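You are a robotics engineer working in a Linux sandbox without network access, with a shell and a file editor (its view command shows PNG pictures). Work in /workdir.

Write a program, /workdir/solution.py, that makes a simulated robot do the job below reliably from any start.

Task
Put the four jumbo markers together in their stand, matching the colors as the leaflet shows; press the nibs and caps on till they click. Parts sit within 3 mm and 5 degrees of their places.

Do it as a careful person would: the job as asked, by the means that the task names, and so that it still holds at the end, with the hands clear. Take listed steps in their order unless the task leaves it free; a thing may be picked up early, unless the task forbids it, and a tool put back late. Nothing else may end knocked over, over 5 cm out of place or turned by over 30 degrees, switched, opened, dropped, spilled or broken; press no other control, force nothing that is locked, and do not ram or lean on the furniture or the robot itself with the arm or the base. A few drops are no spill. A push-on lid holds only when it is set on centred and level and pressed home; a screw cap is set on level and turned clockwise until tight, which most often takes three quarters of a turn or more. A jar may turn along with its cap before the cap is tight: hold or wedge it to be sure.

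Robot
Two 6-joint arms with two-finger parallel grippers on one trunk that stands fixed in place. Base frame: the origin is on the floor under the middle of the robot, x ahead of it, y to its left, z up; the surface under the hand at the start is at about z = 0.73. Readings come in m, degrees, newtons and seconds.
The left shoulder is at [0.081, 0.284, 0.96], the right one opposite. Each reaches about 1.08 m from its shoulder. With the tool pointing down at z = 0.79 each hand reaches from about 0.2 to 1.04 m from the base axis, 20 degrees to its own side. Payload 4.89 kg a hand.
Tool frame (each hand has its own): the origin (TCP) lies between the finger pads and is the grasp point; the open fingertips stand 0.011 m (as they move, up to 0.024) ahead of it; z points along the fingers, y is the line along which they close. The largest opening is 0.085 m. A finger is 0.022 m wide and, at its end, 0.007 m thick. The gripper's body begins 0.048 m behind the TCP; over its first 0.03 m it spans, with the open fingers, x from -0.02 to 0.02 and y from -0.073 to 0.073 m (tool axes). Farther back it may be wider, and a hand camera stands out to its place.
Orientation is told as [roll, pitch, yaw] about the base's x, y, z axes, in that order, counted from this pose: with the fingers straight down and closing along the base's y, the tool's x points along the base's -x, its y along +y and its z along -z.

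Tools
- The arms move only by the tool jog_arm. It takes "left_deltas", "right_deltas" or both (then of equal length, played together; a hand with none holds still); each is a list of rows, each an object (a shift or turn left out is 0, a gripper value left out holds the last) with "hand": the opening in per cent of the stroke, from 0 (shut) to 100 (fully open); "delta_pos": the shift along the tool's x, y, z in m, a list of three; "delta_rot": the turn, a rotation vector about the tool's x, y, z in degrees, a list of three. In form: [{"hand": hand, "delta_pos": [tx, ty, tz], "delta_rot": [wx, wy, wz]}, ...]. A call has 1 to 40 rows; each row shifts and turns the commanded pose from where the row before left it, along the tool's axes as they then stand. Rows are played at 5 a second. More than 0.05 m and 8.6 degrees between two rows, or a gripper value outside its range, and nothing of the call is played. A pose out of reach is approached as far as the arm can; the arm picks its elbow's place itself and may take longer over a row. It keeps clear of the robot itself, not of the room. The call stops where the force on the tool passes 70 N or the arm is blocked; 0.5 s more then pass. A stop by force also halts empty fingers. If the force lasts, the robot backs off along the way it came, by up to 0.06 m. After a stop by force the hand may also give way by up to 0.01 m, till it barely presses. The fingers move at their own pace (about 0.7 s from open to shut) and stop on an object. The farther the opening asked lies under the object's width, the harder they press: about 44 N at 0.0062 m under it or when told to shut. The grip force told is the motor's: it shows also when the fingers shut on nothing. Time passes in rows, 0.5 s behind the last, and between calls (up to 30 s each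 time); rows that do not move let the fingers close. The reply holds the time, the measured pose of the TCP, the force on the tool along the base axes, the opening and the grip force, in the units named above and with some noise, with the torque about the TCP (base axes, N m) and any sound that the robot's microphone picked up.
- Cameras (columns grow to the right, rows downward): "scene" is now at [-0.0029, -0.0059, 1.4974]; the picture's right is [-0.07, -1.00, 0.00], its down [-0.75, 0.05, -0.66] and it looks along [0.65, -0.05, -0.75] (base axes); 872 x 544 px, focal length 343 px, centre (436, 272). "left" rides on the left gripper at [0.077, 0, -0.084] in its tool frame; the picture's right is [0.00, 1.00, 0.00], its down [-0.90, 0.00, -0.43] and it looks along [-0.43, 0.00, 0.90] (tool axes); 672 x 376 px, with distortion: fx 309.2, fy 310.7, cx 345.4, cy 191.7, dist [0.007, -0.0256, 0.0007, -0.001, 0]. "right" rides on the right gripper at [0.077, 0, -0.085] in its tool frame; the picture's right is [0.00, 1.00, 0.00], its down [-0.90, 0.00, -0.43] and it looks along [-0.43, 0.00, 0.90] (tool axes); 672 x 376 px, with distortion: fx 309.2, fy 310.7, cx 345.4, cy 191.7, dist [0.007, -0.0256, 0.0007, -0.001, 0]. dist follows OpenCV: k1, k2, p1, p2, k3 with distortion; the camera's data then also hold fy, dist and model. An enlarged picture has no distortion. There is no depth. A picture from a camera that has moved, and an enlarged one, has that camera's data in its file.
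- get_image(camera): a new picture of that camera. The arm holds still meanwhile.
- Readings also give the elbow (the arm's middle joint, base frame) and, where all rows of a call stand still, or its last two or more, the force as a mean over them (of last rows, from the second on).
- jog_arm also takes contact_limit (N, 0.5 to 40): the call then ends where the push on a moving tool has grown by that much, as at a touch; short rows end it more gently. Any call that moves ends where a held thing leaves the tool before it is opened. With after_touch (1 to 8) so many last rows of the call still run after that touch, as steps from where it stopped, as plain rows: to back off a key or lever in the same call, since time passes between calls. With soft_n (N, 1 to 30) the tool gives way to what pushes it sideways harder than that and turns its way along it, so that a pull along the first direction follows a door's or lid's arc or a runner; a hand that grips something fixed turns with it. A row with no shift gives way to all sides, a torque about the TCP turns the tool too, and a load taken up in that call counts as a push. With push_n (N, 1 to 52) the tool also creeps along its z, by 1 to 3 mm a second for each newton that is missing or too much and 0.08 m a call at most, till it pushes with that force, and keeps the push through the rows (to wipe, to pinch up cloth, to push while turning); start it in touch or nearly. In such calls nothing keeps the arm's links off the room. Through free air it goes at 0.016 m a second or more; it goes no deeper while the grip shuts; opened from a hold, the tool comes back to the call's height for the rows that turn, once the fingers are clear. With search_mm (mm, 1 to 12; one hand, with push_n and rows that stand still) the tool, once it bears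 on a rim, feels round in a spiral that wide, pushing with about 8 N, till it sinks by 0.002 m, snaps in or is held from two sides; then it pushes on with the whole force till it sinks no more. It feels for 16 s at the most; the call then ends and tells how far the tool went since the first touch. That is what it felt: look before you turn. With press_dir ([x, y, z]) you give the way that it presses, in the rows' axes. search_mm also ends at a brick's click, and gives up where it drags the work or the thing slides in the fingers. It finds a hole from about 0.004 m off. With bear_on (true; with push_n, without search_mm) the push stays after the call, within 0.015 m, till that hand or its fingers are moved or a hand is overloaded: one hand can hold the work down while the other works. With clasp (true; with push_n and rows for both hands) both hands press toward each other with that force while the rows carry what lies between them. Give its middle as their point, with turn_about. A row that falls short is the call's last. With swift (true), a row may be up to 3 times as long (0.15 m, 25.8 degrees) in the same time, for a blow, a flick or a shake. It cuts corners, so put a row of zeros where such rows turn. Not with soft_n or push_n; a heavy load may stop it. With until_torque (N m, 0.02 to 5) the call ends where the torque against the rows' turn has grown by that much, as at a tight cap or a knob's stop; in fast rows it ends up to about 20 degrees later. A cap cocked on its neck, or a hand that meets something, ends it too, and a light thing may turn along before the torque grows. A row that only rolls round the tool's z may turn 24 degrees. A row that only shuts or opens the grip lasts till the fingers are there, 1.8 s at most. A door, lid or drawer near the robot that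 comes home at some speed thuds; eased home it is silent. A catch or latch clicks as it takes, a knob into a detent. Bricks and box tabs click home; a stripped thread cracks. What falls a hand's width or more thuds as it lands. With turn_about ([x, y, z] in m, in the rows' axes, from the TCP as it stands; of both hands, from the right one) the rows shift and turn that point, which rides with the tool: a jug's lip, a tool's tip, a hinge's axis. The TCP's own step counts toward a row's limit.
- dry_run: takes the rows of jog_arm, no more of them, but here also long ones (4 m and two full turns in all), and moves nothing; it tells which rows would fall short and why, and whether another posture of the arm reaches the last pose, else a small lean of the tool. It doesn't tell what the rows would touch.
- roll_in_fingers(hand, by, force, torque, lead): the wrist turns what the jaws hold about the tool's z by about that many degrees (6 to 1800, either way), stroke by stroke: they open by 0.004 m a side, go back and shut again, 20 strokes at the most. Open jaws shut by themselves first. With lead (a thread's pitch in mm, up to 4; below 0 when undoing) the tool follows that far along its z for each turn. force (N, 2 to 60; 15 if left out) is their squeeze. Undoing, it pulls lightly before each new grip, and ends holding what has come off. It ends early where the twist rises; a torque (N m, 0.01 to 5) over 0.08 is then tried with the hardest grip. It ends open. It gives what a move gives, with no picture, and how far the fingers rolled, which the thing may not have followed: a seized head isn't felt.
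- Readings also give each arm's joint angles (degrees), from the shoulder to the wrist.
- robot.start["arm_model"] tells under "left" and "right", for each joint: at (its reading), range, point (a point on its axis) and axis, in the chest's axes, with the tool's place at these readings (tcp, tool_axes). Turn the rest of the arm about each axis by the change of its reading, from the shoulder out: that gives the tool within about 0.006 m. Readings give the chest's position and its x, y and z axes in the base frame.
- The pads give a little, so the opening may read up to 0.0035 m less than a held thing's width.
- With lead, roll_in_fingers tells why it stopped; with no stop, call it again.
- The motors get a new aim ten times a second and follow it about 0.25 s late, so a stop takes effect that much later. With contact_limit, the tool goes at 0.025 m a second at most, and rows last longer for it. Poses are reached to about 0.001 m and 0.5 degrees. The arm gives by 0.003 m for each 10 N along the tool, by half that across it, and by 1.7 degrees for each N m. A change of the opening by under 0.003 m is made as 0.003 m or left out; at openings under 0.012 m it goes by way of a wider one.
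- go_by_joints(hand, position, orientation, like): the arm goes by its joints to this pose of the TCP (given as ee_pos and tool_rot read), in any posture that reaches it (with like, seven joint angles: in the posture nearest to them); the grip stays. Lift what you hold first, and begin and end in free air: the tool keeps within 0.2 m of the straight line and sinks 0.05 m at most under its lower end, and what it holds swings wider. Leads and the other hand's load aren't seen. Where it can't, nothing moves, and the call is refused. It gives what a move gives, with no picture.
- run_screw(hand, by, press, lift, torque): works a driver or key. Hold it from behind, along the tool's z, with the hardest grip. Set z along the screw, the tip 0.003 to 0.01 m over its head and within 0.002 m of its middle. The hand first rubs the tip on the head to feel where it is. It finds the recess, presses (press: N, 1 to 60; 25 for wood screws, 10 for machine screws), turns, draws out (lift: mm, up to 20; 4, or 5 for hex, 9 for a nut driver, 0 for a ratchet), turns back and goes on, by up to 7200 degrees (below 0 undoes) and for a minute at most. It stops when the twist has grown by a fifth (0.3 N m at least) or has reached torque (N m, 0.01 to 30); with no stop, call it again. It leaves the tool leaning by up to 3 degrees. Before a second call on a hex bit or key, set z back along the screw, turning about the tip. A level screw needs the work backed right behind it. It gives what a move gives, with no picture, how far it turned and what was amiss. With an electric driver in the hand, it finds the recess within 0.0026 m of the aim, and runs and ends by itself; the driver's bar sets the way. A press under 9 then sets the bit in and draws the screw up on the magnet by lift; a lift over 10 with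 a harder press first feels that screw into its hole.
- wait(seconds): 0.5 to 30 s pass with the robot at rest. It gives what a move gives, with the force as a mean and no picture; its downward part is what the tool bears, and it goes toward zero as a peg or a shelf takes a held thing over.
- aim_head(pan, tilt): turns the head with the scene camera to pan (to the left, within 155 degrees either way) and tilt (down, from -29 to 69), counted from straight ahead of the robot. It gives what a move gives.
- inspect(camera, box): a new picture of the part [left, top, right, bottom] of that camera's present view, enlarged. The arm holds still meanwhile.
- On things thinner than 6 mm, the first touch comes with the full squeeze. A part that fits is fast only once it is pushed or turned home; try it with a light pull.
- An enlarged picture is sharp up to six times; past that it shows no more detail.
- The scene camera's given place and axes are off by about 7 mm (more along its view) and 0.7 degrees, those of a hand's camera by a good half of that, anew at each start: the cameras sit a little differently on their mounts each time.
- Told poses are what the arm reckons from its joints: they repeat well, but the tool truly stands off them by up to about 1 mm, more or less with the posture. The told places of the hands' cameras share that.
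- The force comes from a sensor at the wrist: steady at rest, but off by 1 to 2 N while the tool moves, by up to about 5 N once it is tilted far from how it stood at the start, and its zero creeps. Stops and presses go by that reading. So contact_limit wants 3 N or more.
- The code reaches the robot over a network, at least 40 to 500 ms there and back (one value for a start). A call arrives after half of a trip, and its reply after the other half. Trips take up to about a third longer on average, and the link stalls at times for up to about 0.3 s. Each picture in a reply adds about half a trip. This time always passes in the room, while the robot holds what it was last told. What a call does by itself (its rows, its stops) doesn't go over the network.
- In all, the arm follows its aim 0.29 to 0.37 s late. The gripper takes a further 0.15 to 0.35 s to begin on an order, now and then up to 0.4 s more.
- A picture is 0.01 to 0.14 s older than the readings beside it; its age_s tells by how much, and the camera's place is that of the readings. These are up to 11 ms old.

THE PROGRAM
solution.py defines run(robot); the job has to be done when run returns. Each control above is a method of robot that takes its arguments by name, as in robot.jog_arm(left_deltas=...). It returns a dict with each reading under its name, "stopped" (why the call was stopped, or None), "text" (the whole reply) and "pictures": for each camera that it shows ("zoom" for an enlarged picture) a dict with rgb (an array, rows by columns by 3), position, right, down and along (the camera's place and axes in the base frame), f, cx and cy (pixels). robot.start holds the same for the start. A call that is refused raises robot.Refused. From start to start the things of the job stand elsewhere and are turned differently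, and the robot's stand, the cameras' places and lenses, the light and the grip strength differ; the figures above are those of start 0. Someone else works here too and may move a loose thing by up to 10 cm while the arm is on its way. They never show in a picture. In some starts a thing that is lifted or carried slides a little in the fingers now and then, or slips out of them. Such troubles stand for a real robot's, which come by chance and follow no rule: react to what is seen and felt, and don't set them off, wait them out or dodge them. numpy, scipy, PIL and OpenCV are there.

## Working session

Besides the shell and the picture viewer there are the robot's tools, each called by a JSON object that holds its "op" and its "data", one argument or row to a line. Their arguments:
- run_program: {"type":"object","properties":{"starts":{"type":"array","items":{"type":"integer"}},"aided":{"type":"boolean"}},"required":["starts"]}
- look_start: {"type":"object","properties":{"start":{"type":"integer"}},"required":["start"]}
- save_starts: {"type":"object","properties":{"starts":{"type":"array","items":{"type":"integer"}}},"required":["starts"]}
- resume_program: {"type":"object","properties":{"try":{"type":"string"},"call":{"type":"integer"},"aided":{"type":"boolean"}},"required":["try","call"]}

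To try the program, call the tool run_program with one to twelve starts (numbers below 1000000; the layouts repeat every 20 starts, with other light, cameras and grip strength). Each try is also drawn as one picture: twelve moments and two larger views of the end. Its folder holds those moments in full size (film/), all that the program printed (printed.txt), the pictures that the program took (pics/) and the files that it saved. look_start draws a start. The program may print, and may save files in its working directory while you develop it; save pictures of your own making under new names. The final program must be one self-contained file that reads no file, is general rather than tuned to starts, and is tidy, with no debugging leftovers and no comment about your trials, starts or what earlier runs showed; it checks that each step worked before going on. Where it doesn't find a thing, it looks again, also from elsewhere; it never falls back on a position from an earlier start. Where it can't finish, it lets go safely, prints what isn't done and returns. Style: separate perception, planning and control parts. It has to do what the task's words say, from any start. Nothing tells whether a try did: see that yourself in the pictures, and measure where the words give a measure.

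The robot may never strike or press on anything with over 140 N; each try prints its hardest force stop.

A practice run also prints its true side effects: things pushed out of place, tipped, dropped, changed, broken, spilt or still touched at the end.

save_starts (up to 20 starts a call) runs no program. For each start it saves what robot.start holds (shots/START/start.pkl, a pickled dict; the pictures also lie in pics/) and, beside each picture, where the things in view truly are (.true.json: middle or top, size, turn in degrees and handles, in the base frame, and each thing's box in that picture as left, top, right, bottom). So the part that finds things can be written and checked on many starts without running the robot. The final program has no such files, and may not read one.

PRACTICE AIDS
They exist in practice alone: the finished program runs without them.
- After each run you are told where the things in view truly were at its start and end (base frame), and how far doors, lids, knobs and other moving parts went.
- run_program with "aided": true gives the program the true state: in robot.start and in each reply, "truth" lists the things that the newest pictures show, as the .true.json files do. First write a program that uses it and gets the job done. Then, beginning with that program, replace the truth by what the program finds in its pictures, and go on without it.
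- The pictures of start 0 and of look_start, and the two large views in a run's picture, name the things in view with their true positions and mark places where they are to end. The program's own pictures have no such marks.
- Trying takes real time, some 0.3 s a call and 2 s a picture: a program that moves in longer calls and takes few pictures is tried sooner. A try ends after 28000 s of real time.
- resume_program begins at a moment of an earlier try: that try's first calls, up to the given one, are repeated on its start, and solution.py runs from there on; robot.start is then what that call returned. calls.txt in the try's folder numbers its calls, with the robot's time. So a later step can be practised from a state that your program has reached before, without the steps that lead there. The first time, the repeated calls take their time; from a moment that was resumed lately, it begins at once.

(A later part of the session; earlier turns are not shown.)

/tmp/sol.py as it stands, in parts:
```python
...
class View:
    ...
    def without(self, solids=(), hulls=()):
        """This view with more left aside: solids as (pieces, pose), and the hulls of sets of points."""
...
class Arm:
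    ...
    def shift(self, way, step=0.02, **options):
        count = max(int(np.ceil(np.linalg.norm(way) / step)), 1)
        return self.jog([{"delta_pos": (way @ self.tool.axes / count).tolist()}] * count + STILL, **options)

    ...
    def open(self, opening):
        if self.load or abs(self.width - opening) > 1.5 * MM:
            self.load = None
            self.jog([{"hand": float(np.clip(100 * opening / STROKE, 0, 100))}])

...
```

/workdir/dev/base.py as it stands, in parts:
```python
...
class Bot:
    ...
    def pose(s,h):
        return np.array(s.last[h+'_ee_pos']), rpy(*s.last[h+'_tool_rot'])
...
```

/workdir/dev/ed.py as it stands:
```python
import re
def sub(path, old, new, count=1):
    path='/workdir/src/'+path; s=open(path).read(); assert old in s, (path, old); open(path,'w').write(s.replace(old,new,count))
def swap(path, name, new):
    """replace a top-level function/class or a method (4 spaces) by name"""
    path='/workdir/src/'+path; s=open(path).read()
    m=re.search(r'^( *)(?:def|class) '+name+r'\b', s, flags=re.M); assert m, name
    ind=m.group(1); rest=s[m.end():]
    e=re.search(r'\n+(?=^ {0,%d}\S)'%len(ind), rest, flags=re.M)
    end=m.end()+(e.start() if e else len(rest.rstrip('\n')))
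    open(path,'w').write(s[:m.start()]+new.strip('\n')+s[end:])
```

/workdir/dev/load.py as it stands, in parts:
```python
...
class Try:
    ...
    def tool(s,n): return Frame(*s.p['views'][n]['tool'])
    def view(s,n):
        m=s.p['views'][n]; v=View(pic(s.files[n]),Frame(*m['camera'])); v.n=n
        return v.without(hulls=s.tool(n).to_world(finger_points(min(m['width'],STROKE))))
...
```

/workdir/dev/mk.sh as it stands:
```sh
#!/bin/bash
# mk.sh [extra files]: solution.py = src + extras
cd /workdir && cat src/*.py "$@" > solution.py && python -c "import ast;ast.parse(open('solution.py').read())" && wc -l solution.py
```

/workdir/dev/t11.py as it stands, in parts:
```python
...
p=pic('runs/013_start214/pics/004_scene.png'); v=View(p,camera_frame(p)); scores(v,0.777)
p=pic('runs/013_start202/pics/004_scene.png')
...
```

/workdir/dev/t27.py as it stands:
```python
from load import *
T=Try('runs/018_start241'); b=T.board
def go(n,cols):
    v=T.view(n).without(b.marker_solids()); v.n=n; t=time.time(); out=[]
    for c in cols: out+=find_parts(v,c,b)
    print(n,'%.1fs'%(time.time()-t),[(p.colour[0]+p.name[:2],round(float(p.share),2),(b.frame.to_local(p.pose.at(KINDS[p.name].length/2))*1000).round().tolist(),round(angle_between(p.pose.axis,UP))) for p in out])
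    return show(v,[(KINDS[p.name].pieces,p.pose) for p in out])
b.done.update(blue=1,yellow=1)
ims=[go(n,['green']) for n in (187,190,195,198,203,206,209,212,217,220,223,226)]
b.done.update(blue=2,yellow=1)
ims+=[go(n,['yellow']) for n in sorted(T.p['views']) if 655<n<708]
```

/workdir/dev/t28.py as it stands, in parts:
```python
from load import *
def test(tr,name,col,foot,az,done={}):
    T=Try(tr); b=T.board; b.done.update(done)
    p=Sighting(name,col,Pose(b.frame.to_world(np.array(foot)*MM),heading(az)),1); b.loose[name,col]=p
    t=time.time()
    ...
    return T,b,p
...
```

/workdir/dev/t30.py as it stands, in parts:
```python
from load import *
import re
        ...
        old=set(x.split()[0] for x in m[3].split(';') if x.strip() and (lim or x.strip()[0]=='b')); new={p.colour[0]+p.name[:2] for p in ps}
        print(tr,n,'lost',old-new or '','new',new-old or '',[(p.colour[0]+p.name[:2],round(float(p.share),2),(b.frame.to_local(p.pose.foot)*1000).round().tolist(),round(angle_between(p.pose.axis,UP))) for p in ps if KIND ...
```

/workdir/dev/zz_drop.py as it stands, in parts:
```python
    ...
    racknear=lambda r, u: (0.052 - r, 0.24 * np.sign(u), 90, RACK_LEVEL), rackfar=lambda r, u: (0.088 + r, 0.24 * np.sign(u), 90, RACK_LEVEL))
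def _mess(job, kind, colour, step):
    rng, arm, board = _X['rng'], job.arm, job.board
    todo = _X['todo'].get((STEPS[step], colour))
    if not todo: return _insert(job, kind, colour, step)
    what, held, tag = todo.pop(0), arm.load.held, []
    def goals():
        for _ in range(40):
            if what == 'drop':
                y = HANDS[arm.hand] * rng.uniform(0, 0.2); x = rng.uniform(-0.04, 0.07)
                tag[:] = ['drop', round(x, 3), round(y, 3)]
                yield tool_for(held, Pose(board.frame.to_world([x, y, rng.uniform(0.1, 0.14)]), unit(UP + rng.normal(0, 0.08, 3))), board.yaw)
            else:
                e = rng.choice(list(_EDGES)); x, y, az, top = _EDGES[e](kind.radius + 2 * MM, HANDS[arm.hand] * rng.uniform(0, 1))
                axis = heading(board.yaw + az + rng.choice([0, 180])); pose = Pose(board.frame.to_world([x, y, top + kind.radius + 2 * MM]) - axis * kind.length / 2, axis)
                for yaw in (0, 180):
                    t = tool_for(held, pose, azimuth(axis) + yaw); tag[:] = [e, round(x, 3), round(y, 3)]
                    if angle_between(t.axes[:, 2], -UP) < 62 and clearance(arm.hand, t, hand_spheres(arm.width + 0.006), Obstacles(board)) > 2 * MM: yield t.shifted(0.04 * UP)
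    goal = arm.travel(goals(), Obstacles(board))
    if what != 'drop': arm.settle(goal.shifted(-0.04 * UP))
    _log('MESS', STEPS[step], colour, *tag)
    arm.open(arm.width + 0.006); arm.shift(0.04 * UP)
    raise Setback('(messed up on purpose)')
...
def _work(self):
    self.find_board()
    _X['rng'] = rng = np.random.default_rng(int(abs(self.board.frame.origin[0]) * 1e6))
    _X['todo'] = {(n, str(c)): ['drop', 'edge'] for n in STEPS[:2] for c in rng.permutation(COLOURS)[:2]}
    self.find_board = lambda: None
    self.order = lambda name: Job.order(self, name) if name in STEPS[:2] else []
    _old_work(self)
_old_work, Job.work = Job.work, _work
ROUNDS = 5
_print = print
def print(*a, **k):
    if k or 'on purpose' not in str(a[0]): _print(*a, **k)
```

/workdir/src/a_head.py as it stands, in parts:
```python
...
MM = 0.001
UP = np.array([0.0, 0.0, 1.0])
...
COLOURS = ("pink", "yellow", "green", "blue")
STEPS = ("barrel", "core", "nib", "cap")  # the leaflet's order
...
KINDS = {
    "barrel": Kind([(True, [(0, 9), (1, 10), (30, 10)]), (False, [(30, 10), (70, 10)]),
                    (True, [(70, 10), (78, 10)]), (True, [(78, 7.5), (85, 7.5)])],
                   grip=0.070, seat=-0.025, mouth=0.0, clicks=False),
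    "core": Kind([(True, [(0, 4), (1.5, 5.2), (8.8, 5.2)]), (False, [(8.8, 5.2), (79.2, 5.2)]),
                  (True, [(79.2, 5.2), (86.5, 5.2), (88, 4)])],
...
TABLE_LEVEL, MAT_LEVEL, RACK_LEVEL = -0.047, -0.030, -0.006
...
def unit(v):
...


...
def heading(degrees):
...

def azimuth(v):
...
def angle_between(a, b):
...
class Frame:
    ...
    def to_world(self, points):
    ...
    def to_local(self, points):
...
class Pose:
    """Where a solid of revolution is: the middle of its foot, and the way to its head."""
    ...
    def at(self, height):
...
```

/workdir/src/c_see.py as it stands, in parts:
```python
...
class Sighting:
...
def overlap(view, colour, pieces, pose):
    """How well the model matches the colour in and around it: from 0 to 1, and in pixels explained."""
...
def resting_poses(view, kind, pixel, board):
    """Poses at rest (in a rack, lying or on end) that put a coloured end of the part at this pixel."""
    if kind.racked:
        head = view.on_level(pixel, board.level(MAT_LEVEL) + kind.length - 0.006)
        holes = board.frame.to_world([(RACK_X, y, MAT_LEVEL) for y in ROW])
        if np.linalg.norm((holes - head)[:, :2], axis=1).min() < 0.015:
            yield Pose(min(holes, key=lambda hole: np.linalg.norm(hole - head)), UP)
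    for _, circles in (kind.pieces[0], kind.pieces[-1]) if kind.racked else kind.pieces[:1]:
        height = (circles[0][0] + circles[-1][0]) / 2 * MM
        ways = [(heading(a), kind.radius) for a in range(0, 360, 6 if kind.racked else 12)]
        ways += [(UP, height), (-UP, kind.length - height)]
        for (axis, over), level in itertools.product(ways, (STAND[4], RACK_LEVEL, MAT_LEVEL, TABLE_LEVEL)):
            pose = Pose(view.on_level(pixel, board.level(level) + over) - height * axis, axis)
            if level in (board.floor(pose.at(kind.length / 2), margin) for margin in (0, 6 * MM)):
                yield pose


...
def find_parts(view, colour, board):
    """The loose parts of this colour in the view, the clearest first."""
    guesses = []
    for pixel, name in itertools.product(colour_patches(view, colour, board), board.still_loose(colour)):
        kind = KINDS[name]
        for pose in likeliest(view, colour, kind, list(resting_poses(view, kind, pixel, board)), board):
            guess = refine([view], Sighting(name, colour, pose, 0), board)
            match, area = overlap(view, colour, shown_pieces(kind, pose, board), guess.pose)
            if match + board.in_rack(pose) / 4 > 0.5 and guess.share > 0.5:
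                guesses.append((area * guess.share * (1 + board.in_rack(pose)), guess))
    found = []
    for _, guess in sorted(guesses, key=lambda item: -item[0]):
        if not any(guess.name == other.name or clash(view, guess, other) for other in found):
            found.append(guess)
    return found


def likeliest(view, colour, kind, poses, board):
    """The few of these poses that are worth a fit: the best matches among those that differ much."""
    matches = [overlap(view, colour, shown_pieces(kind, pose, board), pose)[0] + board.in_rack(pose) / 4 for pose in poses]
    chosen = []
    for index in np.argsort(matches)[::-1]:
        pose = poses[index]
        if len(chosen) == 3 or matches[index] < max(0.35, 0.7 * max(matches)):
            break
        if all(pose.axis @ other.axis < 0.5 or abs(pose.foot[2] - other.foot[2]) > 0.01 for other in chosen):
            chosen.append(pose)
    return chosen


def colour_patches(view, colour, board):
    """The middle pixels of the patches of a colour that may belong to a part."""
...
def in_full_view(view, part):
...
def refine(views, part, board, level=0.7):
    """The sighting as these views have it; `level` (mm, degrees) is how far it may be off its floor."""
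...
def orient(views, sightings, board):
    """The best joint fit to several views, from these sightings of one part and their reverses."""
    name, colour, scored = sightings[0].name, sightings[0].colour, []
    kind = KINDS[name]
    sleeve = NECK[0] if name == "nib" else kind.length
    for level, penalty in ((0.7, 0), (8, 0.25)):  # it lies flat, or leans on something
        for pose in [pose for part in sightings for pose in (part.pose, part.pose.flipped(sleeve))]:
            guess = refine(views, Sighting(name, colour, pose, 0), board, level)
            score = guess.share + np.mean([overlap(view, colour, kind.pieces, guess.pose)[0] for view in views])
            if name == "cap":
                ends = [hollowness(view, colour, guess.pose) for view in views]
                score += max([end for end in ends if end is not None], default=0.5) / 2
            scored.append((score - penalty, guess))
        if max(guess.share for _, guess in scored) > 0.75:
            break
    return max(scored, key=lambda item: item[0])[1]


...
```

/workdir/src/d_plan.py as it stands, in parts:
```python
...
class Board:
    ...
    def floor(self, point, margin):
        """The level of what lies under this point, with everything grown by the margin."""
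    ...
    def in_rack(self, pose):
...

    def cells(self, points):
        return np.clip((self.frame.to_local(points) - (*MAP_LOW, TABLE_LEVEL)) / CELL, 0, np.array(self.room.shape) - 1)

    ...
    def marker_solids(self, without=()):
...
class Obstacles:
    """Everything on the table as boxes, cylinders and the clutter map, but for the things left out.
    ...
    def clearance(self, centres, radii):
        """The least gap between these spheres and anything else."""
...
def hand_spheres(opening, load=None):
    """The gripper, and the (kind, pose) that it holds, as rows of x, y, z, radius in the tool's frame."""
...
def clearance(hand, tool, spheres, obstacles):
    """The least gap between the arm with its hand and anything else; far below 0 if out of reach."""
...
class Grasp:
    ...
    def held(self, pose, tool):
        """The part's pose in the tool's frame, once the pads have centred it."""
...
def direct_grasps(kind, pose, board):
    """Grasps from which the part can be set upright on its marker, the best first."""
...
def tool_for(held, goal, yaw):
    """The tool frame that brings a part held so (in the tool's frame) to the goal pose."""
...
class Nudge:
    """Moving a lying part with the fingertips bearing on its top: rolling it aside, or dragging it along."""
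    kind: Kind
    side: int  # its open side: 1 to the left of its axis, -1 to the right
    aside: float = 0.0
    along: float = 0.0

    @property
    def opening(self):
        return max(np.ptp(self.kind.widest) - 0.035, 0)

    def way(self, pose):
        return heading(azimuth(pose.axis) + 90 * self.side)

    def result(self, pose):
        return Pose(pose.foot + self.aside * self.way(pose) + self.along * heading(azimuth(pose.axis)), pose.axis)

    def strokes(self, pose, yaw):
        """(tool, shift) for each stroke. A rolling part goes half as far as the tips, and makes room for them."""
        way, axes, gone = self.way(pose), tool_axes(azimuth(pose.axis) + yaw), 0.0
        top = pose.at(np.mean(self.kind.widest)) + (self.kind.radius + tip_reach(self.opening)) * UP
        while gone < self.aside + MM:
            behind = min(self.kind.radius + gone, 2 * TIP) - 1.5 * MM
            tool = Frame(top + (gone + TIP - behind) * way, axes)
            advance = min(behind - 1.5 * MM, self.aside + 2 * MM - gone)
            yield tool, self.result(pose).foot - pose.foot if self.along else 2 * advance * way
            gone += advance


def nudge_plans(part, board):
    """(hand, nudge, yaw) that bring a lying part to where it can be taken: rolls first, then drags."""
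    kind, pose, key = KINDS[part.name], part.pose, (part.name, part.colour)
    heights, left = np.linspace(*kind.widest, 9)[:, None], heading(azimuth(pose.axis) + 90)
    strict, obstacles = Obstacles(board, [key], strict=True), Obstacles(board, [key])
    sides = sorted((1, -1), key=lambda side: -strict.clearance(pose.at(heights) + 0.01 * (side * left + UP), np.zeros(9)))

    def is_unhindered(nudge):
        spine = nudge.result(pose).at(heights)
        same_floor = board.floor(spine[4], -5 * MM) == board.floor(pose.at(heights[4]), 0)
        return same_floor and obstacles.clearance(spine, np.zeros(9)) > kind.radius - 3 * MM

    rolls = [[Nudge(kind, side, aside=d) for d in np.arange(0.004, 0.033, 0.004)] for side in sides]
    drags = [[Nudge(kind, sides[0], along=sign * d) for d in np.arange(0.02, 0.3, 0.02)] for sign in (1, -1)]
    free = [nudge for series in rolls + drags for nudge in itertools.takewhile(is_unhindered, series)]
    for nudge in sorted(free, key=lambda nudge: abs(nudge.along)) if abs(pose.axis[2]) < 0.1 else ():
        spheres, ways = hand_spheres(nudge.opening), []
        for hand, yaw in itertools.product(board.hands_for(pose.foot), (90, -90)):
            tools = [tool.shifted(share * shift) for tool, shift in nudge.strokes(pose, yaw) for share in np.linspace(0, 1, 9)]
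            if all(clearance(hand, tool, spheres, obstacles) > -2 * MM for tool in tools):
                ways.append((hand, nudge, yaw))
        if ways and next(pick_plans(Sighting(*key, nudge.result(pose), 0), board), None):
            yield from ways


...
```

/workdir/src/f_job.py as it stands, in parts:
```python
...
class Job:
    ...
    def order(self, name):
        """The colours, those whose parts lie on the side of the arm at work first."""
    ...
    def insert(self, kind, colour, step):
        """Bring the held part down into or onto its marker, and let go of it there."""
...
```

View /tmp/m.png

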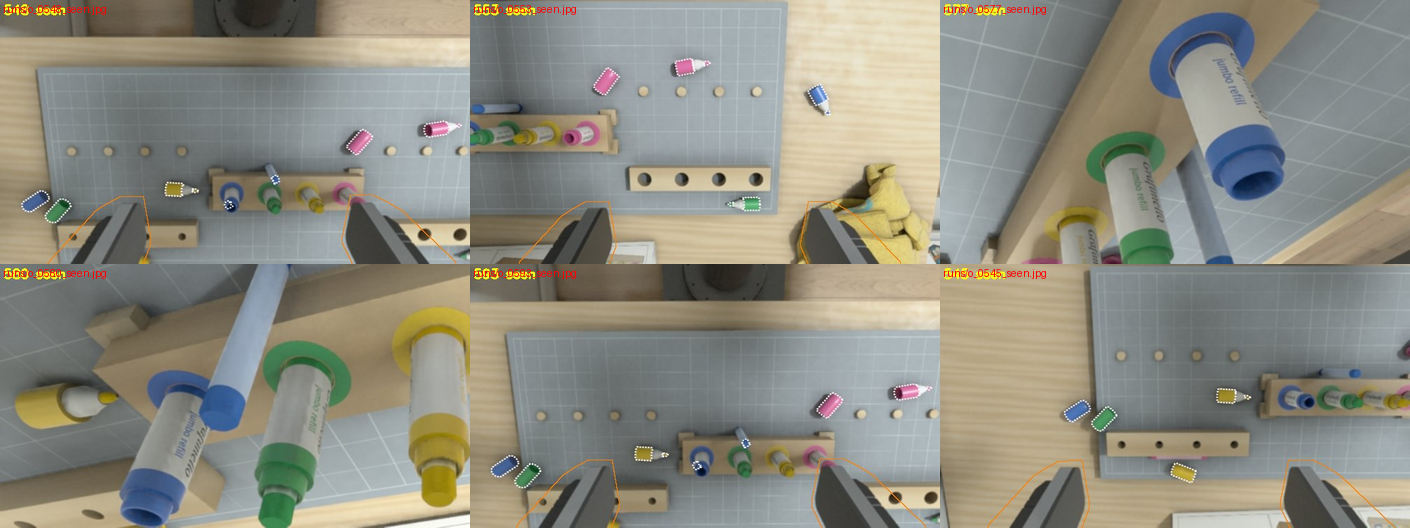

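```bash
cd /workdir; cat > /tmp/e.py <<'EOF'
import sys; sys.path.insert(0,'/workdir/dev')
from ed import *
sub('d_plan.py','''    def cells(self, points):''','''    def has_room(self, kind, pose):
        """Whether a part could be here without cutting through the stand, a rack or a marker."""
        spine = pose.at(np.linspace(kind.radius, kind.length - kind.radius, 12)[:, None])
        return self.in_rack(pose) or Obstacles(self, self.loose).clearance(spine, np.zeros(12)) > 0

    def cells(self, points):''')
sub('c_see.py','''        if all(pose.axis @ other.axis < 0.5 or abs(pose.foot[2] - other.foot[2]) > 0.01 for other in chosen):
            chosen.append(pose)''','''        new = all(pose.axis @ other.axis < 0.5 or abs(pose.foot[2] - other.foot[2]) > 0.01 for other in chosen)
        if new and board.has_room(kind, pose):
            chosen.append(pose)''')
sub('c_see.py','''        if len(chosen) == 3 or matches[index] < max(0.35, 0.7 * max(matches)):
            break
''','''        if len(chosen) == 3 or matches[index] < least:
            break
''')
sub('c_see.py','''    chosen = []
    for index''','''    chosen, least = [], 0.35
    for index''')
sub('c_see.py','''            chosen.append(pose)
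    return chosen''','''            chosen.append(pose)
            least = max(least, 0.7 * matches[index])
    return chosen''')
sub('c_see.py','''            if name == "cap":
                ends''','''            if name == "core":  # its two ends are alike
                score += guess.pose.axis[2] / 20
            if name == "cap":
                ends''')
sub('d_plan.py','''    side: int  # its open side: 1 to the left of its axis, -1 to the right''','''    side: int  # where the tips overhang it and it rolls to: 1 to the left of its axis, -1 to the right, or 0''')
sub('d_plan.py','''        return heading(azimuth(pose.axis) + 90 * self.side)''','''        return self.side * heading(azimuth(pose.axis) + 90)''')
sub('d_plan.py','''    drags = [[Nudge(kind, sides[0], along=sign * d) for d in np.arange(0.02, 0.3, 0.02)] for sign in (1, -1)]''','''    drags = [[Nudge(kind, side, along=sign * d) for d in np.geomspace(0.015, 0.33, 12)] for side in (0, sides[0]) for sign in (1, -1)]''')
EOF
python /tmp/e.py; python dev/t28.py; python dev/t30.py | grep -v "lost  new  \[\]"; python dev/t27.py | cut -c1-150 | sed -n '2,12p'; cp dev/t30.py /tmp/; sed -i "s/foot)\*1000).round().tolist(),round(angle/foot)*1000).round().tolist(),round(angle/" dev/t30.py
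```

```text
019_start247 core (46.1, -77.7, -24.2) strict False lenient False [('right', 0, 0.0, 0.081, 90)] 4.0
019_start243 core (94.2, -286.1, -24) strict False lenient False [('right', -1, 0.02, 0.0, -90)] 1.4
018_start241 barrel (150.9, -62, -37) strict False lenient False [('right', 0, 0.0, -0.33, -90)] 34.3
018_start241 barrel (145, -40, -37) strict False lenient False [] 41.8
018_start241 core (140.2, -40, -41.8) strict False lenient False [] 11.7
019_start247 barrel (145, -40, -37) strict False lenient False [('right', -1, 0.02, 0.0, -90)] 5.3
019_start247 core (140.2, -40, -41.8) strict False lenient False [('right', -1, 0.024, 0.0, -90)] 3.3
016_start237 barrel (145, -40, -37) strict False lenient False [('right', -1, 0.024, 0.0, -90)] 6.4
016_start237 core (140.2, -40, -41.8) strict False lenient False [('right', -1, 0.024, 0.0, -90)] 3.9
019_start243 548 lost  new  [('bco', 1.0, [-26.0, -17.0, 5.0], 90)]
019_start243 553 lost  new {'bco'} [('bco', 0.95, [-35.0, -29.0, 58.0], 180)]
019_start243 593 lost  new  [('bco', 0.93, [-26.0, -17.0, 5.0], 90)]
190 0.7s [('gca', 1.0, [105.0, -402.0, -37.0], 90), ('gba', 0.86, [6.0, 146.0, 12.0], 0)]
195 0.5s [('gni', 0.95, [26.0, 369.0, -20.0], 90), ('gba', 0.81, [6.0, 143.0, 12.0], 0)]
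198 0.5s [('gni', 0.82, [25.0, 369.0, -20.0], 90), ('gba', 0.85, [5.0, 143.0, 12.0], 0)]
203 0.4s [('gca', 1.0, [104.0, -404.0, -37.0], 90), ('gco', 0.94, [69.0, -272.0, 14.0], 0)]
206 0.2s [('gca', 0.87, [104.0, -403.0, -37.0], 90)]
209 0.8s [('gca', 0.87, [106.0, -404.0, -37.0], 90), ('gco', 0.97, [71.0, -272.0, 14.0], 0)]
212 0.4s [('gca', 0.9, [101.0, -403.0, -37.0], 90), ('gco', 0.97, [68.0, -270.0, 14.0], 0)]
217 0.8s [('gba', 0.94, [6.0, 142.0, 12.0], 0), ('gni', 0.98, [26.0, 369.0, -20.0], 90)]
220 0.4s [('gni', 0.93, [26.0, 369.0, -20.0], 90), ('gba', 0.72, [19.0, 113.0, -20.0], 90)]
223 0.4s [('gni', 0.92, [26.0, 369.0, -20.0], 90), ('gba', 0.67, [6.0, 143.0, 12.0], 0)]
226 0.2s [('gni', 0.96, [27.0, 368.0, -20.0], 90)]
```

```bash
cd /workdir; cat > /tmp/e.py <<'EOF'
import sys; sys.path.insert(0,'/workdir/dev')
from ed import *
sub('c_see.py','''> 0.5 and guess.share > 0.5:''','''> 0.5 and guess.share > 0.5 and board.has_room(kind, guess.pose):''')
EOF
python /tmp/e.py; cat > dev/t31.py <<'EOF'
from load import *
T=Try('runs/019_start243'); b=T.board; b.done.update(pink=1,green=2,blue=1,yellow=2); k=KINDS['core']
for n in (545,548,553,556,577,580,590,593):
    v=T.view(n).without(b.marker_solids())
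    print(n,[(p.name,round(float(p.share),2),(b.frame.to_local(p.pose.foot)*1000).round().tolist(),round(angle_between(p.pose.axis,UP))) for p in find_parts(v,'blue',b) if p.name=='core'],end=' | ')
    g=refine([v],Sighting('core','blue',Pose(b.frame.to_world([-.035,-.028,-.03]),UP),0),b); print('true: %.2f %.2f %.0f'%(g.share,*overlap(v,'blue',k.pieces,g.pose)), in_full_view(T.view(n),g))
EOF
python dev/t31.py; python dev/t27.py | cut -c1-150 | sed -n '10,11p'
```

```text
545 [('core', 1.0, [-34.0, -3.0, 6.0], 90)] | true: 0.95 0.70 137 True
548 [('core', 1.0, [-26.0, -17.0, 5.0], 90)] | true: 0.95 0.60 42 True
553 [('core', 0.95, [-35.0, -29.0, 58.0], 180)] | true: 0.98 0.79 188 True
556 [('core', 1.0, [-26.0, -39.0, 5.0], 90)] | true: 0.86 0.74 93 True
577 [('core', 0.81, [-143.0, 80.0, -25.0], 90)] | true: 0.36 0.39 78 False
580 [] | true: 1.00 0.82 409 False
590 [('core', 1.0, [-27.0, 85.0, 5.0], 90)] | true: 0.88 0.73 145 True
593 [('core', 0.93, [-26.0, -17.0, 5.0], 90)] | true: 0.85 0.60 41 True
220 0.6s [('gni', 0.93, [26.0, 369.0, -20.0], 90)]
223 0.8s [('gni', 0.92, [26.0, 369.0, -20.0], 90), ('gba', 0.67, [6.0, 143.0, 12.0], 0)]
```

```bash
cd /workdir; cat > /tmp/e.py <<'EOF'
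import sys; sys.path.insert(0,'/workdir/dev')
from ed import *
sub('c_see.py','''            if level in (board.floor(pose.at(kind.length / 2), margin) for margin in (0, 6 * MM)):
''','''            floors = [board.floor(pose.at(kind.length / 2), margin) for margin in (-4 * MM, 6 * MM)]
            if level in (floors[0], min(floors[1], MAT_LEVEL)):
''')
EOF
python /tmp/e.py; python dev/t31.py; cat > dev/t32.py <<'EOF'
from load import *
T=Try('runs/019_start243'); b=T.board; b.done.update(pink=1,green=2,blue=1,yellow=2); k=KINDS['core']
for n in (548,580):
    v=T.view(n).without(b.marker_solids())
    for px in colour_patches(v,'blue',b):
        ps=likeliest(v,'blue',k,list(resting_poses(v,k,px,b)),b)
        for p in ps:
            g=refine([v],Sighting('core','blue',p,0),b)
            print(n,px,b.frame.to_local(g.pose.foot)*1000,b.frame.to_local(g.pose.at(.088))*1000,'%.2f %.2f %.0f'%(g.share,*overlap(v,'blue',k.pieces,g.pose)),b.has_room(k,g.pose))
    print([(p.name,p.share) for p in find_parts(v,'blue',b)], b.markers['blue'], len(colour_patches(v,'blue',b)))
EOF
python dev/t32.py
```

```text
545 [('core', 1.0, [-25.0, 85.0, 5.0], 90)] | true: 0.95 0.70 137 True
548 [('core', 1.0, [-26.0, -17.0, 5.0], 90)] | true: 0.95 0.60 42 True
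553 [('core', 0.95, [-35.0, -29.0, 58.0], 180)] | true: 0.98 0.79 188 True
556 [('core', 1.0, [-26.0, -39.0, 5.0], 90)] | true: 0.86 0.74 93 True
577 [('core', 0.81, [-143.0, 80.0, -25.0], 90)] | true: 0.36 0.39 78 False
580 [] | true: 1.00 0.82 409 False
590 [('core', 0.96, [-26.0, 84.0, 5.0], 90)] | true: 0.88 0.73 145 True
593 [('core', 0.93, [-26.0, -17.0, 5.0], 90)] | true: 0.85 0.60 41 True
548 [393.4 254.5] [-25.8 -17.    5.3] [ 27.6 -87.    5.2] 1.00 0.74 47 True
548 [393.4 254.5] [ 32.6 -82.8   5.2] [-26.3 -17.4   5.2] 0.65 0.55 36 True
548 [393.4 254.5] [46.7 24.3  5.1] [-27.3 -23.4   5.2] 0.46 0.36 8 True
548 [ 50.1 287.9] [  -0.9 -347.2  -29.8] [  -0.8 -347.1   58.2] 0.31 0.37 24 True
548 [ 50.1 287.9] [  58.9 -471.9  -41.9] [  13.8 -396.3  -41.9] 0.38 0.29 -24 True
548 [ 50.1 287.9] [  21.  -402.7  -41.8] [  28.1 -490.4  -41.8] 0.25 0.34 5 True
[('cap', np.float64(1.0)), ('core', np.float64(1.0))] Pose(foot=array([ 0.5, -0.1,  0.8]), axis=array([0., 0., 1.])) 2
580 [340.3 193.7] [58.7 -2.6  4.8] [ -2.7 -65.6   5.3] 0.32 0.31 -44 True
580 [340.3 193.7] [ -1.7 -65.2   5.5] [41.7 11.3  5.3] 0.34 0.59 224 True
[] Pose(foot=array([ 0.5, -0.1,  0.8]), axis=array([0., 0., 1.])) 1
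```

```bash
cd /workdir; python - <<'EOF'
s=open('dev/zz_drop.py').read()
s=s.replace("def _mess(","_EDGES['gap'] = lambda r, u: (0.043, 0.125 * np.sign(u), 90, RACK_LEVEL)\ndef _mess(")
s=s.replace("e = rng.choice(list(_EDGES));","e = what if what in _EDGES else rng.choice(list(_EDGES));")
s=s.replace("""_X['todo'] = {(n, str(c)): ['drop', 'edge'] for n in STEPS[:2] for c in rng.permutation(COLOURS)[:2]}""",
"""_X['todo'] = {('barrel', 'pink'): ['groove'], ('barrel', 'green'): ['standnear'], ('core', 'yellow'): ['gap'], ('core', 'pink'): ['rackfar'], ('core', 'blue'): ['groove']}""")
s=s.replace("ROUNDS = 5","ROUNDS = 3")
open('dev/zz_drop2.py','w').write(s)
EOF
dev/mk.sh dev/z_debug.py dev/zz_drop2.py
```

```text
1886 solution.py
```

{"op": "run_program", "data": {
  "starts": [241,243],
  "aided": true
}}

```text
start 241: the program ran to its end; ended at 657 s after 467 calls; force stops 0; side effects: none; picture: runs/020_start241/film.png
truly, at the start (base frame, m): pink jumbo barrel middle [0.585, 0.128, 0.789], turned -90.0 degrees; pink ink core middle [0.585, -0.474, 0.791], turned -90.0 degrees; yellow jumbo barrel middle [0.585, 0.016, 0.789], turned -90.0 degrees; yellow ink core middle [0.585, -0.306, 0.791], turned -90.0 degrees; green jumbo barrel middle [0.585, 0.184, 0.789], turned -90.0 degrees; green ink core middle [0.585, -0.418, 0.791], turned -90.0 degrees; blue jumbo barrel middle [0.585, 0.072, 0.789], turned -90.0 degrees; blue ink core middle [0.585, -0.362, 0.791], turned -90.0 degrees; pink jumbo nib middle [0.494, 0.12, 0.757], turned -29.0 degrees; pink jumbo cap middle [0.385, -0.187, 0.757], turned -83.0 degrees; yellow jumbo nib middle [0.377, -0.022, 0.757], turned -77.0 degrees; yellow jumbo cap middle [0.55, -0.564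, 0.74], turned 138.0 degrees; green jumbo nib middle [0.539, 0.224, 0.757], turned 123.0 degrees; green jumbo cap middle [0.619, -0.55, 0.74], turned 145.0 degrees; blue jumbo nib middle [0.628, 0.207, 0.757], turned 109.0 degrees; blue jumbo cap middle [0.457, -0.555, 0.74], turned 118.0 degrees
truly, at the end (base frame, m): pink jumbo barrel middle [0.515, -0.061, 0.794], turned -90.0 degrees; pink ink core middle [0.515, -0.061, 0.804], turned -96.0 degrees; yellow jumbo barrel middle [0.515, -0.116, 0.794], turned -88.0 degrees; yellow ink core middle [0.515, -0.117, 0.804], turned -92.0 degrees; green jumbo barrel middle [0.515, -0.172, 0.794], turned -90.0 degrees; green ink core middle [0.515, -0.172, 0.804], turned -90.0 degrees; blue jumbo barrel middle [0.515, -0.229, 0.794], turned -92.0 degrees; blue ink core middle [0.515, -0.229, 0.804], turned -87.0 degrees; pink jumbo nib middle [0.495, 0.122, 0.757], turned 61.0 degrees; pink jumbo cap middle [0.388, -0.187, 0.757], turned 8.0 degrees; yellow jumbo nib middle [0.379, -0.021, 0.757], turned 13.0 degrees; yellow jumbo cap middle [0.55, -0.564, 0.74], turned 138.0 degrees; green jumbo nib middle [0.541, 0.225, 0.757], turned 34.0 degrees; green jumbo cap middle [0.619, -0.55, 0.74], turned 145.0 degrees; blue jumbo nib middle [0.63, 0.207, 0.757], turned 20.0 degrees; blue jumbo cap middle [0.457, -0.555, 0.74], turned 118.0 degrees
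pink barrel: the arm has no free way there
green barrel: the arm has no free way there
pink core: the arm has no free way there
yellow core: the arm has no free way there
blue core: the arm has no free way there
Not done: pink nib, yellow nib, green nib, blue nib, pink cap, yellow cap, green cap, blue cap.

start 243: the program ran to its end; ended at 685 s after 459 calls; force stops 0; side effects: none; picture: runs/020_start243/film.png
truly, at the start (base frame, m): pink jumbo barrel middle [0.535, 0.278, 0.789], turned -90.0 degrees; pink ink core middle [0.535, -0.324, 0.791], turned -90.0 degrees; yellow jumbo barrel middle [0.535, 0.166, 0.789], turned -90.0 degrees; yellow ink core middle [0.535, -0.156, 0.791], turned -90.0 degrees; green jumbo barrel middle [0.535, 0.334, 0.789], turned -90.0 degrees; green ink core middle [0.535, -0.268, 0.791], turned -90.0 degrees; blue jumbo barrel middle [0.535, 0.222, 0.789], turned -90.0 degrees; blue ink core middle [0.535, -0.212, 0.791], turned -90.0 degrees; pink jumbo nib middle [0.367, 0.24, 0.757], turned 99.0 degrees; pink jumbo cap middle [0.39, 0.113, 0.757], turned 139.0 degrees; yellow jumbo nib middle [0.463, -0.156, 0.757], turned 86.0 degrees; yellow jumbo cap middle [0.583, -0.231, 0.757], turned -113.0 degrees; green jumbo nib middle [0.576, 0.318, 0.757], turned -88.0 degrees; green jumbo cap middle [0.498, -0.354, 0.757], turned -44.0 degrees; blue jumbo nib middle [0.419, 0.436, 0.74], turned 34.0 degrees; blue jumbo cap middle [0.488, -0.397, 0.74], turned 123.0 degrees
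truly, at the end (base frame, m): pink jumbo barrel middle [0.464, 0.088, 0.794], turned -92.0 degrees; pink ink core middle [0.465, 0.088, 0.804], turned -90.0 degrees; yellow jumbo barrel middle [0.464, 0.033, 0.794], turned -91.0 degrees; yellow ink core middle [0.464, 0.032, 0.804], turned -89.0 degrees; green jumbo barrel middle [0.465, -0.024, 0.794], turned -89.0 degrees; green ink core middle [0.465, -0.023, 0.804], turned -89.0 degrees; blue jumbo barrel middle [0.464, -0.08, 0.794], turned -89.0 degrees; blue ink core middle [0.464, -0.079, 0.804], turned -89.0 degrees; pink jumbo nib middle [0.369, 0.24, 0.757], turned 10.0 degrees; pink jumbo cap middle [0.391, 0.114, 0.757], turned 51.0 degrees; yellow jumbo nib middle [0.465, -0.156, 0.757], turned -4.0 degrees; yellow jumbo cap middle [0.584, -0.232, 0.757], turned -24.0 degrees; green jumbo nib middle [0.578, 0.318, 0.757], turned 1.0 degrees; green jumbo cap middle [0.499, -0.352, 0.757], turned 45.0 degrees; blue jumbo nib middle [0.419, 0.436, 0.74], turned 34.0 degrees; blue jumbo cap middle [0.488, -0.397, 0.74], turned 123.0 degrees
pink barrel: the arm has no free way there
green barrel: the arm has no free way there
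pink core: the arm has no free way there
yellow core: the arm has no free way there
blue core: the arm has no free way there
Not done: pink nib, yellow nib, green nib, blue nib, pink cap, yellow cap, green cap, blue cap.
```

```bash
cd /workdir; python - <<'EOF'
s=open('dev/zz_drop2.py').read()
s=s.replace("""pose = Pose(board.frame.to_world([x, y, top + kind.radius + 2 * MM]) - axis * kind.length / 2, axis)
""","""pose = Pose(board.frame.to_world([x, y, board.floor(board.frame.to_world([x, y, 0]), 0) + kind.radius + 3 * MM]) - axis * kind.length / 2, unit(axis + UP * rng.uniform(0.7, 3)))
""")
s=s.replace("""{('barrel', 'pink'): ['groove'], ('barrel', 'green'): ['standnear'], ('core', 'yellow'): ['gap'], ('core', 'pink'): ['rackfar'], ('core', 'blue'): ['groove']}""",
"""{('barrel', 'pink'): ['groove'], ('core', 'yellow'): ['gap'], ('core', 'blue'): ['groove']}""")
s=s.replace("Job.order(self, name) if name in STEPS[:2] else []","dict(barrel=['pink', 'yellow', 'blue'], core=['yellow', 'blue']).get(name, [])")
s=s.replace("arm.open(arm.width + 0.006); arm.shift(0.04 * UP)","arm.open(arm.width + 0.012); arm.shift(0.04 * UP)")
s=s.replace("def print(*a, **k):\n    if k or","def print(*a, **k):\n    if 'Not done' in str(a[0]): return\n    if k or")
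open('dev/zz_drop2.py','w').write(s)
EOF
cat > dev/t33.py <<'EOF'
from load import *
for tr in ('020_start241','020_start243'):
  b=Try('runs/'+tr).board
  for n,(x,y),hand in (('barrel',(0.147,0.06),'left'),('core',(0.1422,-0.06),'right'),('core',(0.043,-0.125),'right')):
    k=KINDS[n]; g=direct_grasps(k,Pose(np.zeros(3),UP),b)[0]; p0=Pose(np.array([.5,0,.75]),UP); held=g.held(p0,g.tool(p0)); out=[]
    for s in (90,-90):
      for up in (0.7,1.5,3):
        ax=heading(s); pose=Pose(b.frame.to_world([x,y,b.floor(b.frame.to_world([x,y,0]),0)+k.radius+.003])-ax*k.length/2,unit(ax+UP*up))
        out.append(round(1000*max(clearance(hand,tool_for(held,pose,s+yaw),hand_spheres(2*k.radius+.006),Obstacles(b)) for yaw in (0,180))))
    print(tr,n,x,out)
EOF
python dev/t33.py; dev/mk.sh dev/z_debug.py dev/zz_drop2.py
```

```text
020_start241 barrel 0.147 [22, 31, 38, -1000, 24, 38]
020_start241 core 0.1422 [12, 28, 36, 12, 28, 36]
020_start241 core 0.043 [9, 31, 47, 15, 34, 41]
020_start243 barrel 0.147 [22, 40, 47, 22, 40, 47]
020_start243 core 0.1422 [22, 43, 54, 22, 43, 54]
020_start243 core 0.043 [9, 31, 47, 15, 34, 41]
1887 solution.py
```

{"op": "run_program", "data": {
  "starts": [241,243],
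  "aided": true
}}

```text
start 241: the program ran to its end; ended at 707 s after 459 calls; force stops 0; side effects: none; picture: runs/021_start241/film.png
truly, at the start (base frame, m): pink jumbo barrel middle [0.585, 0.128, 0.789], turned -90.0 degrees; pink ink core middle [0.585, -0.474, 0.791], turned -90.0 degrees; yellow jumbo barrel middle [0.585, 0.016, 0.789], turned -90.0 degrees; yellow ink core middle [0.585, -0.306, 0.791], turned -90.0 degrees; green jumbo barrel middle [0.585, 0.184, 0.789], turned -90.0 degrees; green ink core middle [0.585, -0.418, 0.791], turned -90.0 degrees; blue jumbo barrel middle [0.585, 0.072, 0.789], turned -90.0 degrees; blue ink core middle [0.585, -0.362, 0.791], turned -90.0 degrees; pink jumbo nib middle [0.494, 0.12, 0.757], turned -29.0 degrees; pink jumbo cap middle [0.385, -0.187, 0.757], turned -83.0 degrees; yellow jumbo nib middle [0.377, -0.022, 0.757], turned -77.0 degrees; yellow jumbo cap middle [0.55, -0.564, 0.74], turned 138.0 degrees; green jumbo nib middle [0.539, 0.224, 0.757], turned 123.0 degrees; green jumbo cap middle [0.619, -0.55, 0.74], turned 145.0 degrees; blue jumbo nib middle [0.628, 0.207, 0.757], turned 109.0 degrees; blue jumbo cap middle [0.457, -0.555, 0.74], turned 118.0 degrees
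truly, at the end (base frame, m): pink jumbo barrel middle [0.514, -0.061, 0.794], turned 169.0 degrees; pink ink core middle [0.585, -0.474, 0.791], turned -90.0 degrees; yellow jumbo barrel middle [0.515, -0.117, 0.794], turned -90.0 degrees; yellow ink core middle [0.558, -0.255, 0.752], turned 1.0 degrees; green jumbo barrel middle [0.585, 0.184, 0.789], turned -90.0 degrees; green ink core middle [0.585, -0.418, 0.791], turned -90.0 degrees; blue jumbo barrel middle [0.515, -0.229, 0.794], turned -90.0 degrees; blue ink core middle [0.515, -0.229, 0.804], turned 56.0 degrees; pink jumbo nib middle [0.495, 0.122, 0.757], turned 61.0 degrees; pink jumbo cap middle [0.388, -0.187, 0.757], turned 8.0 degrees; yellow jumbo nib middle [0.378, -0.021, 0.757], turned 13.0 degrees; yellow jumbo cap middle [0.55, -0.564, 0.74], turned 138.0 degrees; green jumbo nib middle [0.541, 0.225, 0.757], turned 34.0 degrees; green jumbo cap middle [0.619, -0.55, 0.74], turned 145.0 degrees; blue jumbo nib middle [0.63, 0.207, 0.757], turned 20.0 degrees; blue jumbo cap middle [0.457, -0.555, 0.74], turned 118.0 degrees
yellow core: the fingers have no room to take it
yellow core: the fingers have no room to take it

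start 243: the program ran to its end; ended at 772 s after 465 calls; force stops 0; side effects: none; picture: runs/021_start243/film.png
truly, at the start (base frame, m): pink jumbo barrel middle [0.535, 0.278, 0.789], turned -90.0 degrees; pink ink core middle [0.535, -0.324, 0.791], turned -90.0 degrees; yellow jumbo barrel middle [0.535, 0.166, 0.789], turned -90.0 degrees; yellow ink core middle [0.535, -0.156, 0.791], turned -90.0 degrees; green jumbo barrel middle [0.535, 0.334, 0.789], turned -90.0 degrees; green ink core middle [0.535, -0.268, 0.791], turned -90.0 degrees; blue jumbo barrel middle [0.535, 0.222, 0.789], turned -90.0 degrees; blue ink core middle [0.535, -0.212, 0.791], turned -90.0 degrees; pink jumbo nib middle [0.367, 0.24, 0.757], turned 99.0 degrees; pink jumbo cap middle [0.39, 0.113, 0.757], turned 139.0 degrees; yellow jumbo nib middle [0.463, -0.156, 0.757], turned 86.0 degrees; yellow jumbo cap middle [0.583, -0.231, 0.757], turned -113.0 degrees; green jumbo nib middle [0.576, 0.318, 0.757], turned -88.0 degrees; green jumbo cap middle [0.498, -0.354, 0.757], turned -44.0 degrees; blue jumbo nib middle [0.419, 0.436, 0.74], turned 34.0 degrees; blue jumbo cap middle [0.488, -0.397, 0.74], turned 123.0 degrees
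truly, at the end (base frame, m): pink jumbo barrel middle [0.464, 0.088, 0.794], turned 17.0 degrees; pink ink core middle [0.535, -0.324, 0.791], turned -90.0 degrees; yellow jumbo barrel middle [0.464, 0.032, 0.794], turned -91.0 degrees; yellow ink core middle [0.508, -0.108, 0.752], turned 0.0 degrees; green jumbo barrel middle [0.535, 0.334, 0.789], turned -90.0 degrees; green ink core middle [0.535, -0.268, 0.791], turned -90.0 degrees; blue jumbo barrel middle [0.464, -0.079, 0.794], turned -90.0 degrees; blue ink core middle [0.464, -0.079, 0.804], turned 124.0 degrees; pink jumbo nib middle [0.369, 0.24, 0.757], turned 10.0 degrees; pink jumbo cap middle [0.391, 0.114, 0.757], turned 51.0 degrees; yellow jumbo nib middle [0.339, -0.215, 0.757], turned -90.0 degrees; yellow jumbo cap middle [0.584, -0.232, 0.757], turned -24.0 degrees; green jumbo nib middle [0.578, 0.318, 0.757], turned 1.0 degrees; green jumbo cap middle [0.499, -0.352, 0.757], turned 45.0 degrees; blue jumbo nib middle [0.419, 0.436, 0.74], turned 34.0 degrees; blue jumbo cap middle [0.488, -0.397, 0.74], turned 123.0 degrees
yellow core: the fingers have no room to take it
yellow core: it isn't where it was seen before
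```

```bash
cd /workdir; for s in 241 243; do echo "--- $s"; grep "MESS\|SETBACK\|roll_out\|rolled\|orient\|make_room\| pick \|laid" runs/021_start$s/log.txt | grep -v "on purpose" | grep -v "yaw -\?[0-9] tilt 0 roll 0.0" | tr -s ' ' | cut -c1-115; done
```

```text
--- 241
 80.9 #58 MESS barrel pink groove 0.147 0.108
 223.5 #164 orient pink barrel [147.9 134.2 -35.7] az -87 lean 90.1 0.86 err [ 0.2 -0. 0.4] tilt 90 
 223.5 #164 roll_out [147.9 134.2 -35.7] az -87 lean 90.1
 264.2 #183 rolled True
 274.8 #190 orient pink barrel [166.5 134.5 -36.1] az -87 lean 89.8 0.86 err [-0.3 0.3 0.2] tilt 90 
 280.9 #193 pick left w 20 play 9 h 1 yaw 0 tilt 0 roll 0
 313.0 #212 laid down
 323.4 #219 orient pink barrel [-166.4 217.8 -19.2] az 0 lean 90.5 0.82 err [-0.8 0.2 -0.3] tilt 90 
 329.6 #222 pick left w 20 play 14 h 70 yaw 0 tilt -45 roll 0.0
 402.8 #273 MESS core yellow gap 0.043 -0.125
 433.2 #291 MESS core blue groove 0.142 -0.001
 460.9 #310 orient yellow core [ 43. -154.7 -24.2] az 91 lean 90.0 0.89 err [-0.2 0.2 -0. ] tilt 90 
 460.9 #310 roll_out [ 43. -154.7 -24.2] az 91 lean 90.0
 460.9 #310 rolled False
 460.9 #310 make_room []
 460.9 #310 SETBACK the fingers have no room to take it
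 508.7 #342 orient blue core [141.6 31.2 -41.1] az -90 lean 90.0 0.98 err [0. 0.4 0.1] tilt 90 
 508.7 #342 roll_out [141.6 31.2 -41.1] az -90 lean 90.0
 572.9 #375 rolled True
 582.9 #382 orient blue core [162.9 31.2 -40.8] az -90 lean 89.9 0.99 err [-0.4 0.5 0.4] tilt 90 
 594.0 #387 pick right w 10 play 6 h 23 yaw 180 tilt -25 roll -7
 625.1 #405 laid down
 637.1 #413 orient blue core [-158.3 -189.3 -24.2] az -47 lean 90.1 1.00 err [-0.1 0.5 -0.1] tilt 90 
 643.3 #416 pick right w 10 play 14 h 80 yaw 0 tilt -45 roll 0.0
 697.7 #456 orient yellow core [ 42.8 -154.6 -23.9] az 91 lean 90.0 0.89 err [-0.5 0.3 0.2] tilt 90 
 697.7 #456 roll_out [ 42.8 -154.6 -23.9] az 91 lean 90.0
 697.7 #456 rolled False
 697.7 #456 make_room []
 697.7 #456 SETBACK the fingers have no room to take it
--- 243
 81.9 #54 MESS barrel pink groove 0.147 0.001
 232.6 #160 orient pink barrel [146.8 -21.8 -36.4] az 91 lean 89.9 0.86 err [0. 0.2 0.3] tilt 90 
 232.6 #160 roll_out [146.8 -21.8 -36.4] az 91 lean 89.9
 276.7 #179 rolled True
 288.4 #186 orient pink barrel [166.4 -20.8 -36.8] az 90 lean 89.8 0.98 err [-0.2 0.1 -0.1] tilt 90 
 301.2 #191 pick left w 20 play 6 h 70 yaw 0 tilt -28 roll 0.0
 408.5 #262 MESS core yellow gap 0.043 -0.125
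 436.8 #277 MESS core blue groove 0.142 -0.036
 467.3 #296 orient yellow core [ 43.2 -156.4 -24.2] az 90 lean 90.0 0.91 err [-0. 0.2 0.5] tilt 90 
 467.3 #296 roll_out [ 43.2 -156.4 -24.2] az 90 lean 90.0
 467.3 #296 rolled False
 467.3 #296 make_room [('nib', 'yellow')]
 487.2 #302 orient yellow nib [ -1.5 -184.3 -19.6] az 86 lean 89.9 1.00 err [-0.5 0.3 0.1] tilt 90 
 492.7 #305 pick right w 20 play 14 h 12 yaw 0 tilt 0 roll 0
 520.2 #320 laid down
 531.8 #327 orient yellow core [ 43. -156.5 -24.2] az 90 lean 89.9 0.92 err [-0.2 0.1 0.5] tilt 90 
 531.8 #327 roll_out [ 43. -156.5 -24.2] az 90 lean 89.9
 531.8 #327 rolled False
 531.8 #327 make_room []
 531.8 #327 SETBACK the fingers have no room to take it
 581.1 #359 orient blue core [141.8 10.6 -41.2] az -90 lean 90.1 0.87 err [-0.4 0. 0.3] tilt 90 
 581.1 #359 roll_out [141.8 10.6 -41.2] az -90 lean 90.1
 605.1 #370 rolled True
 617.2 #377 orient blue core [141. 10.5 -41.5] az -90 lean 89.9 0.84 err [-0.3 -0.1 0.2] tilt 90 
 617.2 #377 roll_out [141. 10.5 -41.5] az -90 lean 89.9
 681.4 #410 rolled True
 694.5 #417 orient blue core [161.6 -77.7 -41.5] az 90 lean 89.9 0.99 err [ 0.2 -0.3 0.2] tilt 90 
 703.7 #420 pick left w 10 play 9 h 80 yaw 0 tilt -35 roll 0.0
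 765.3 #462 SETBACK it isn't where it was seen before
```

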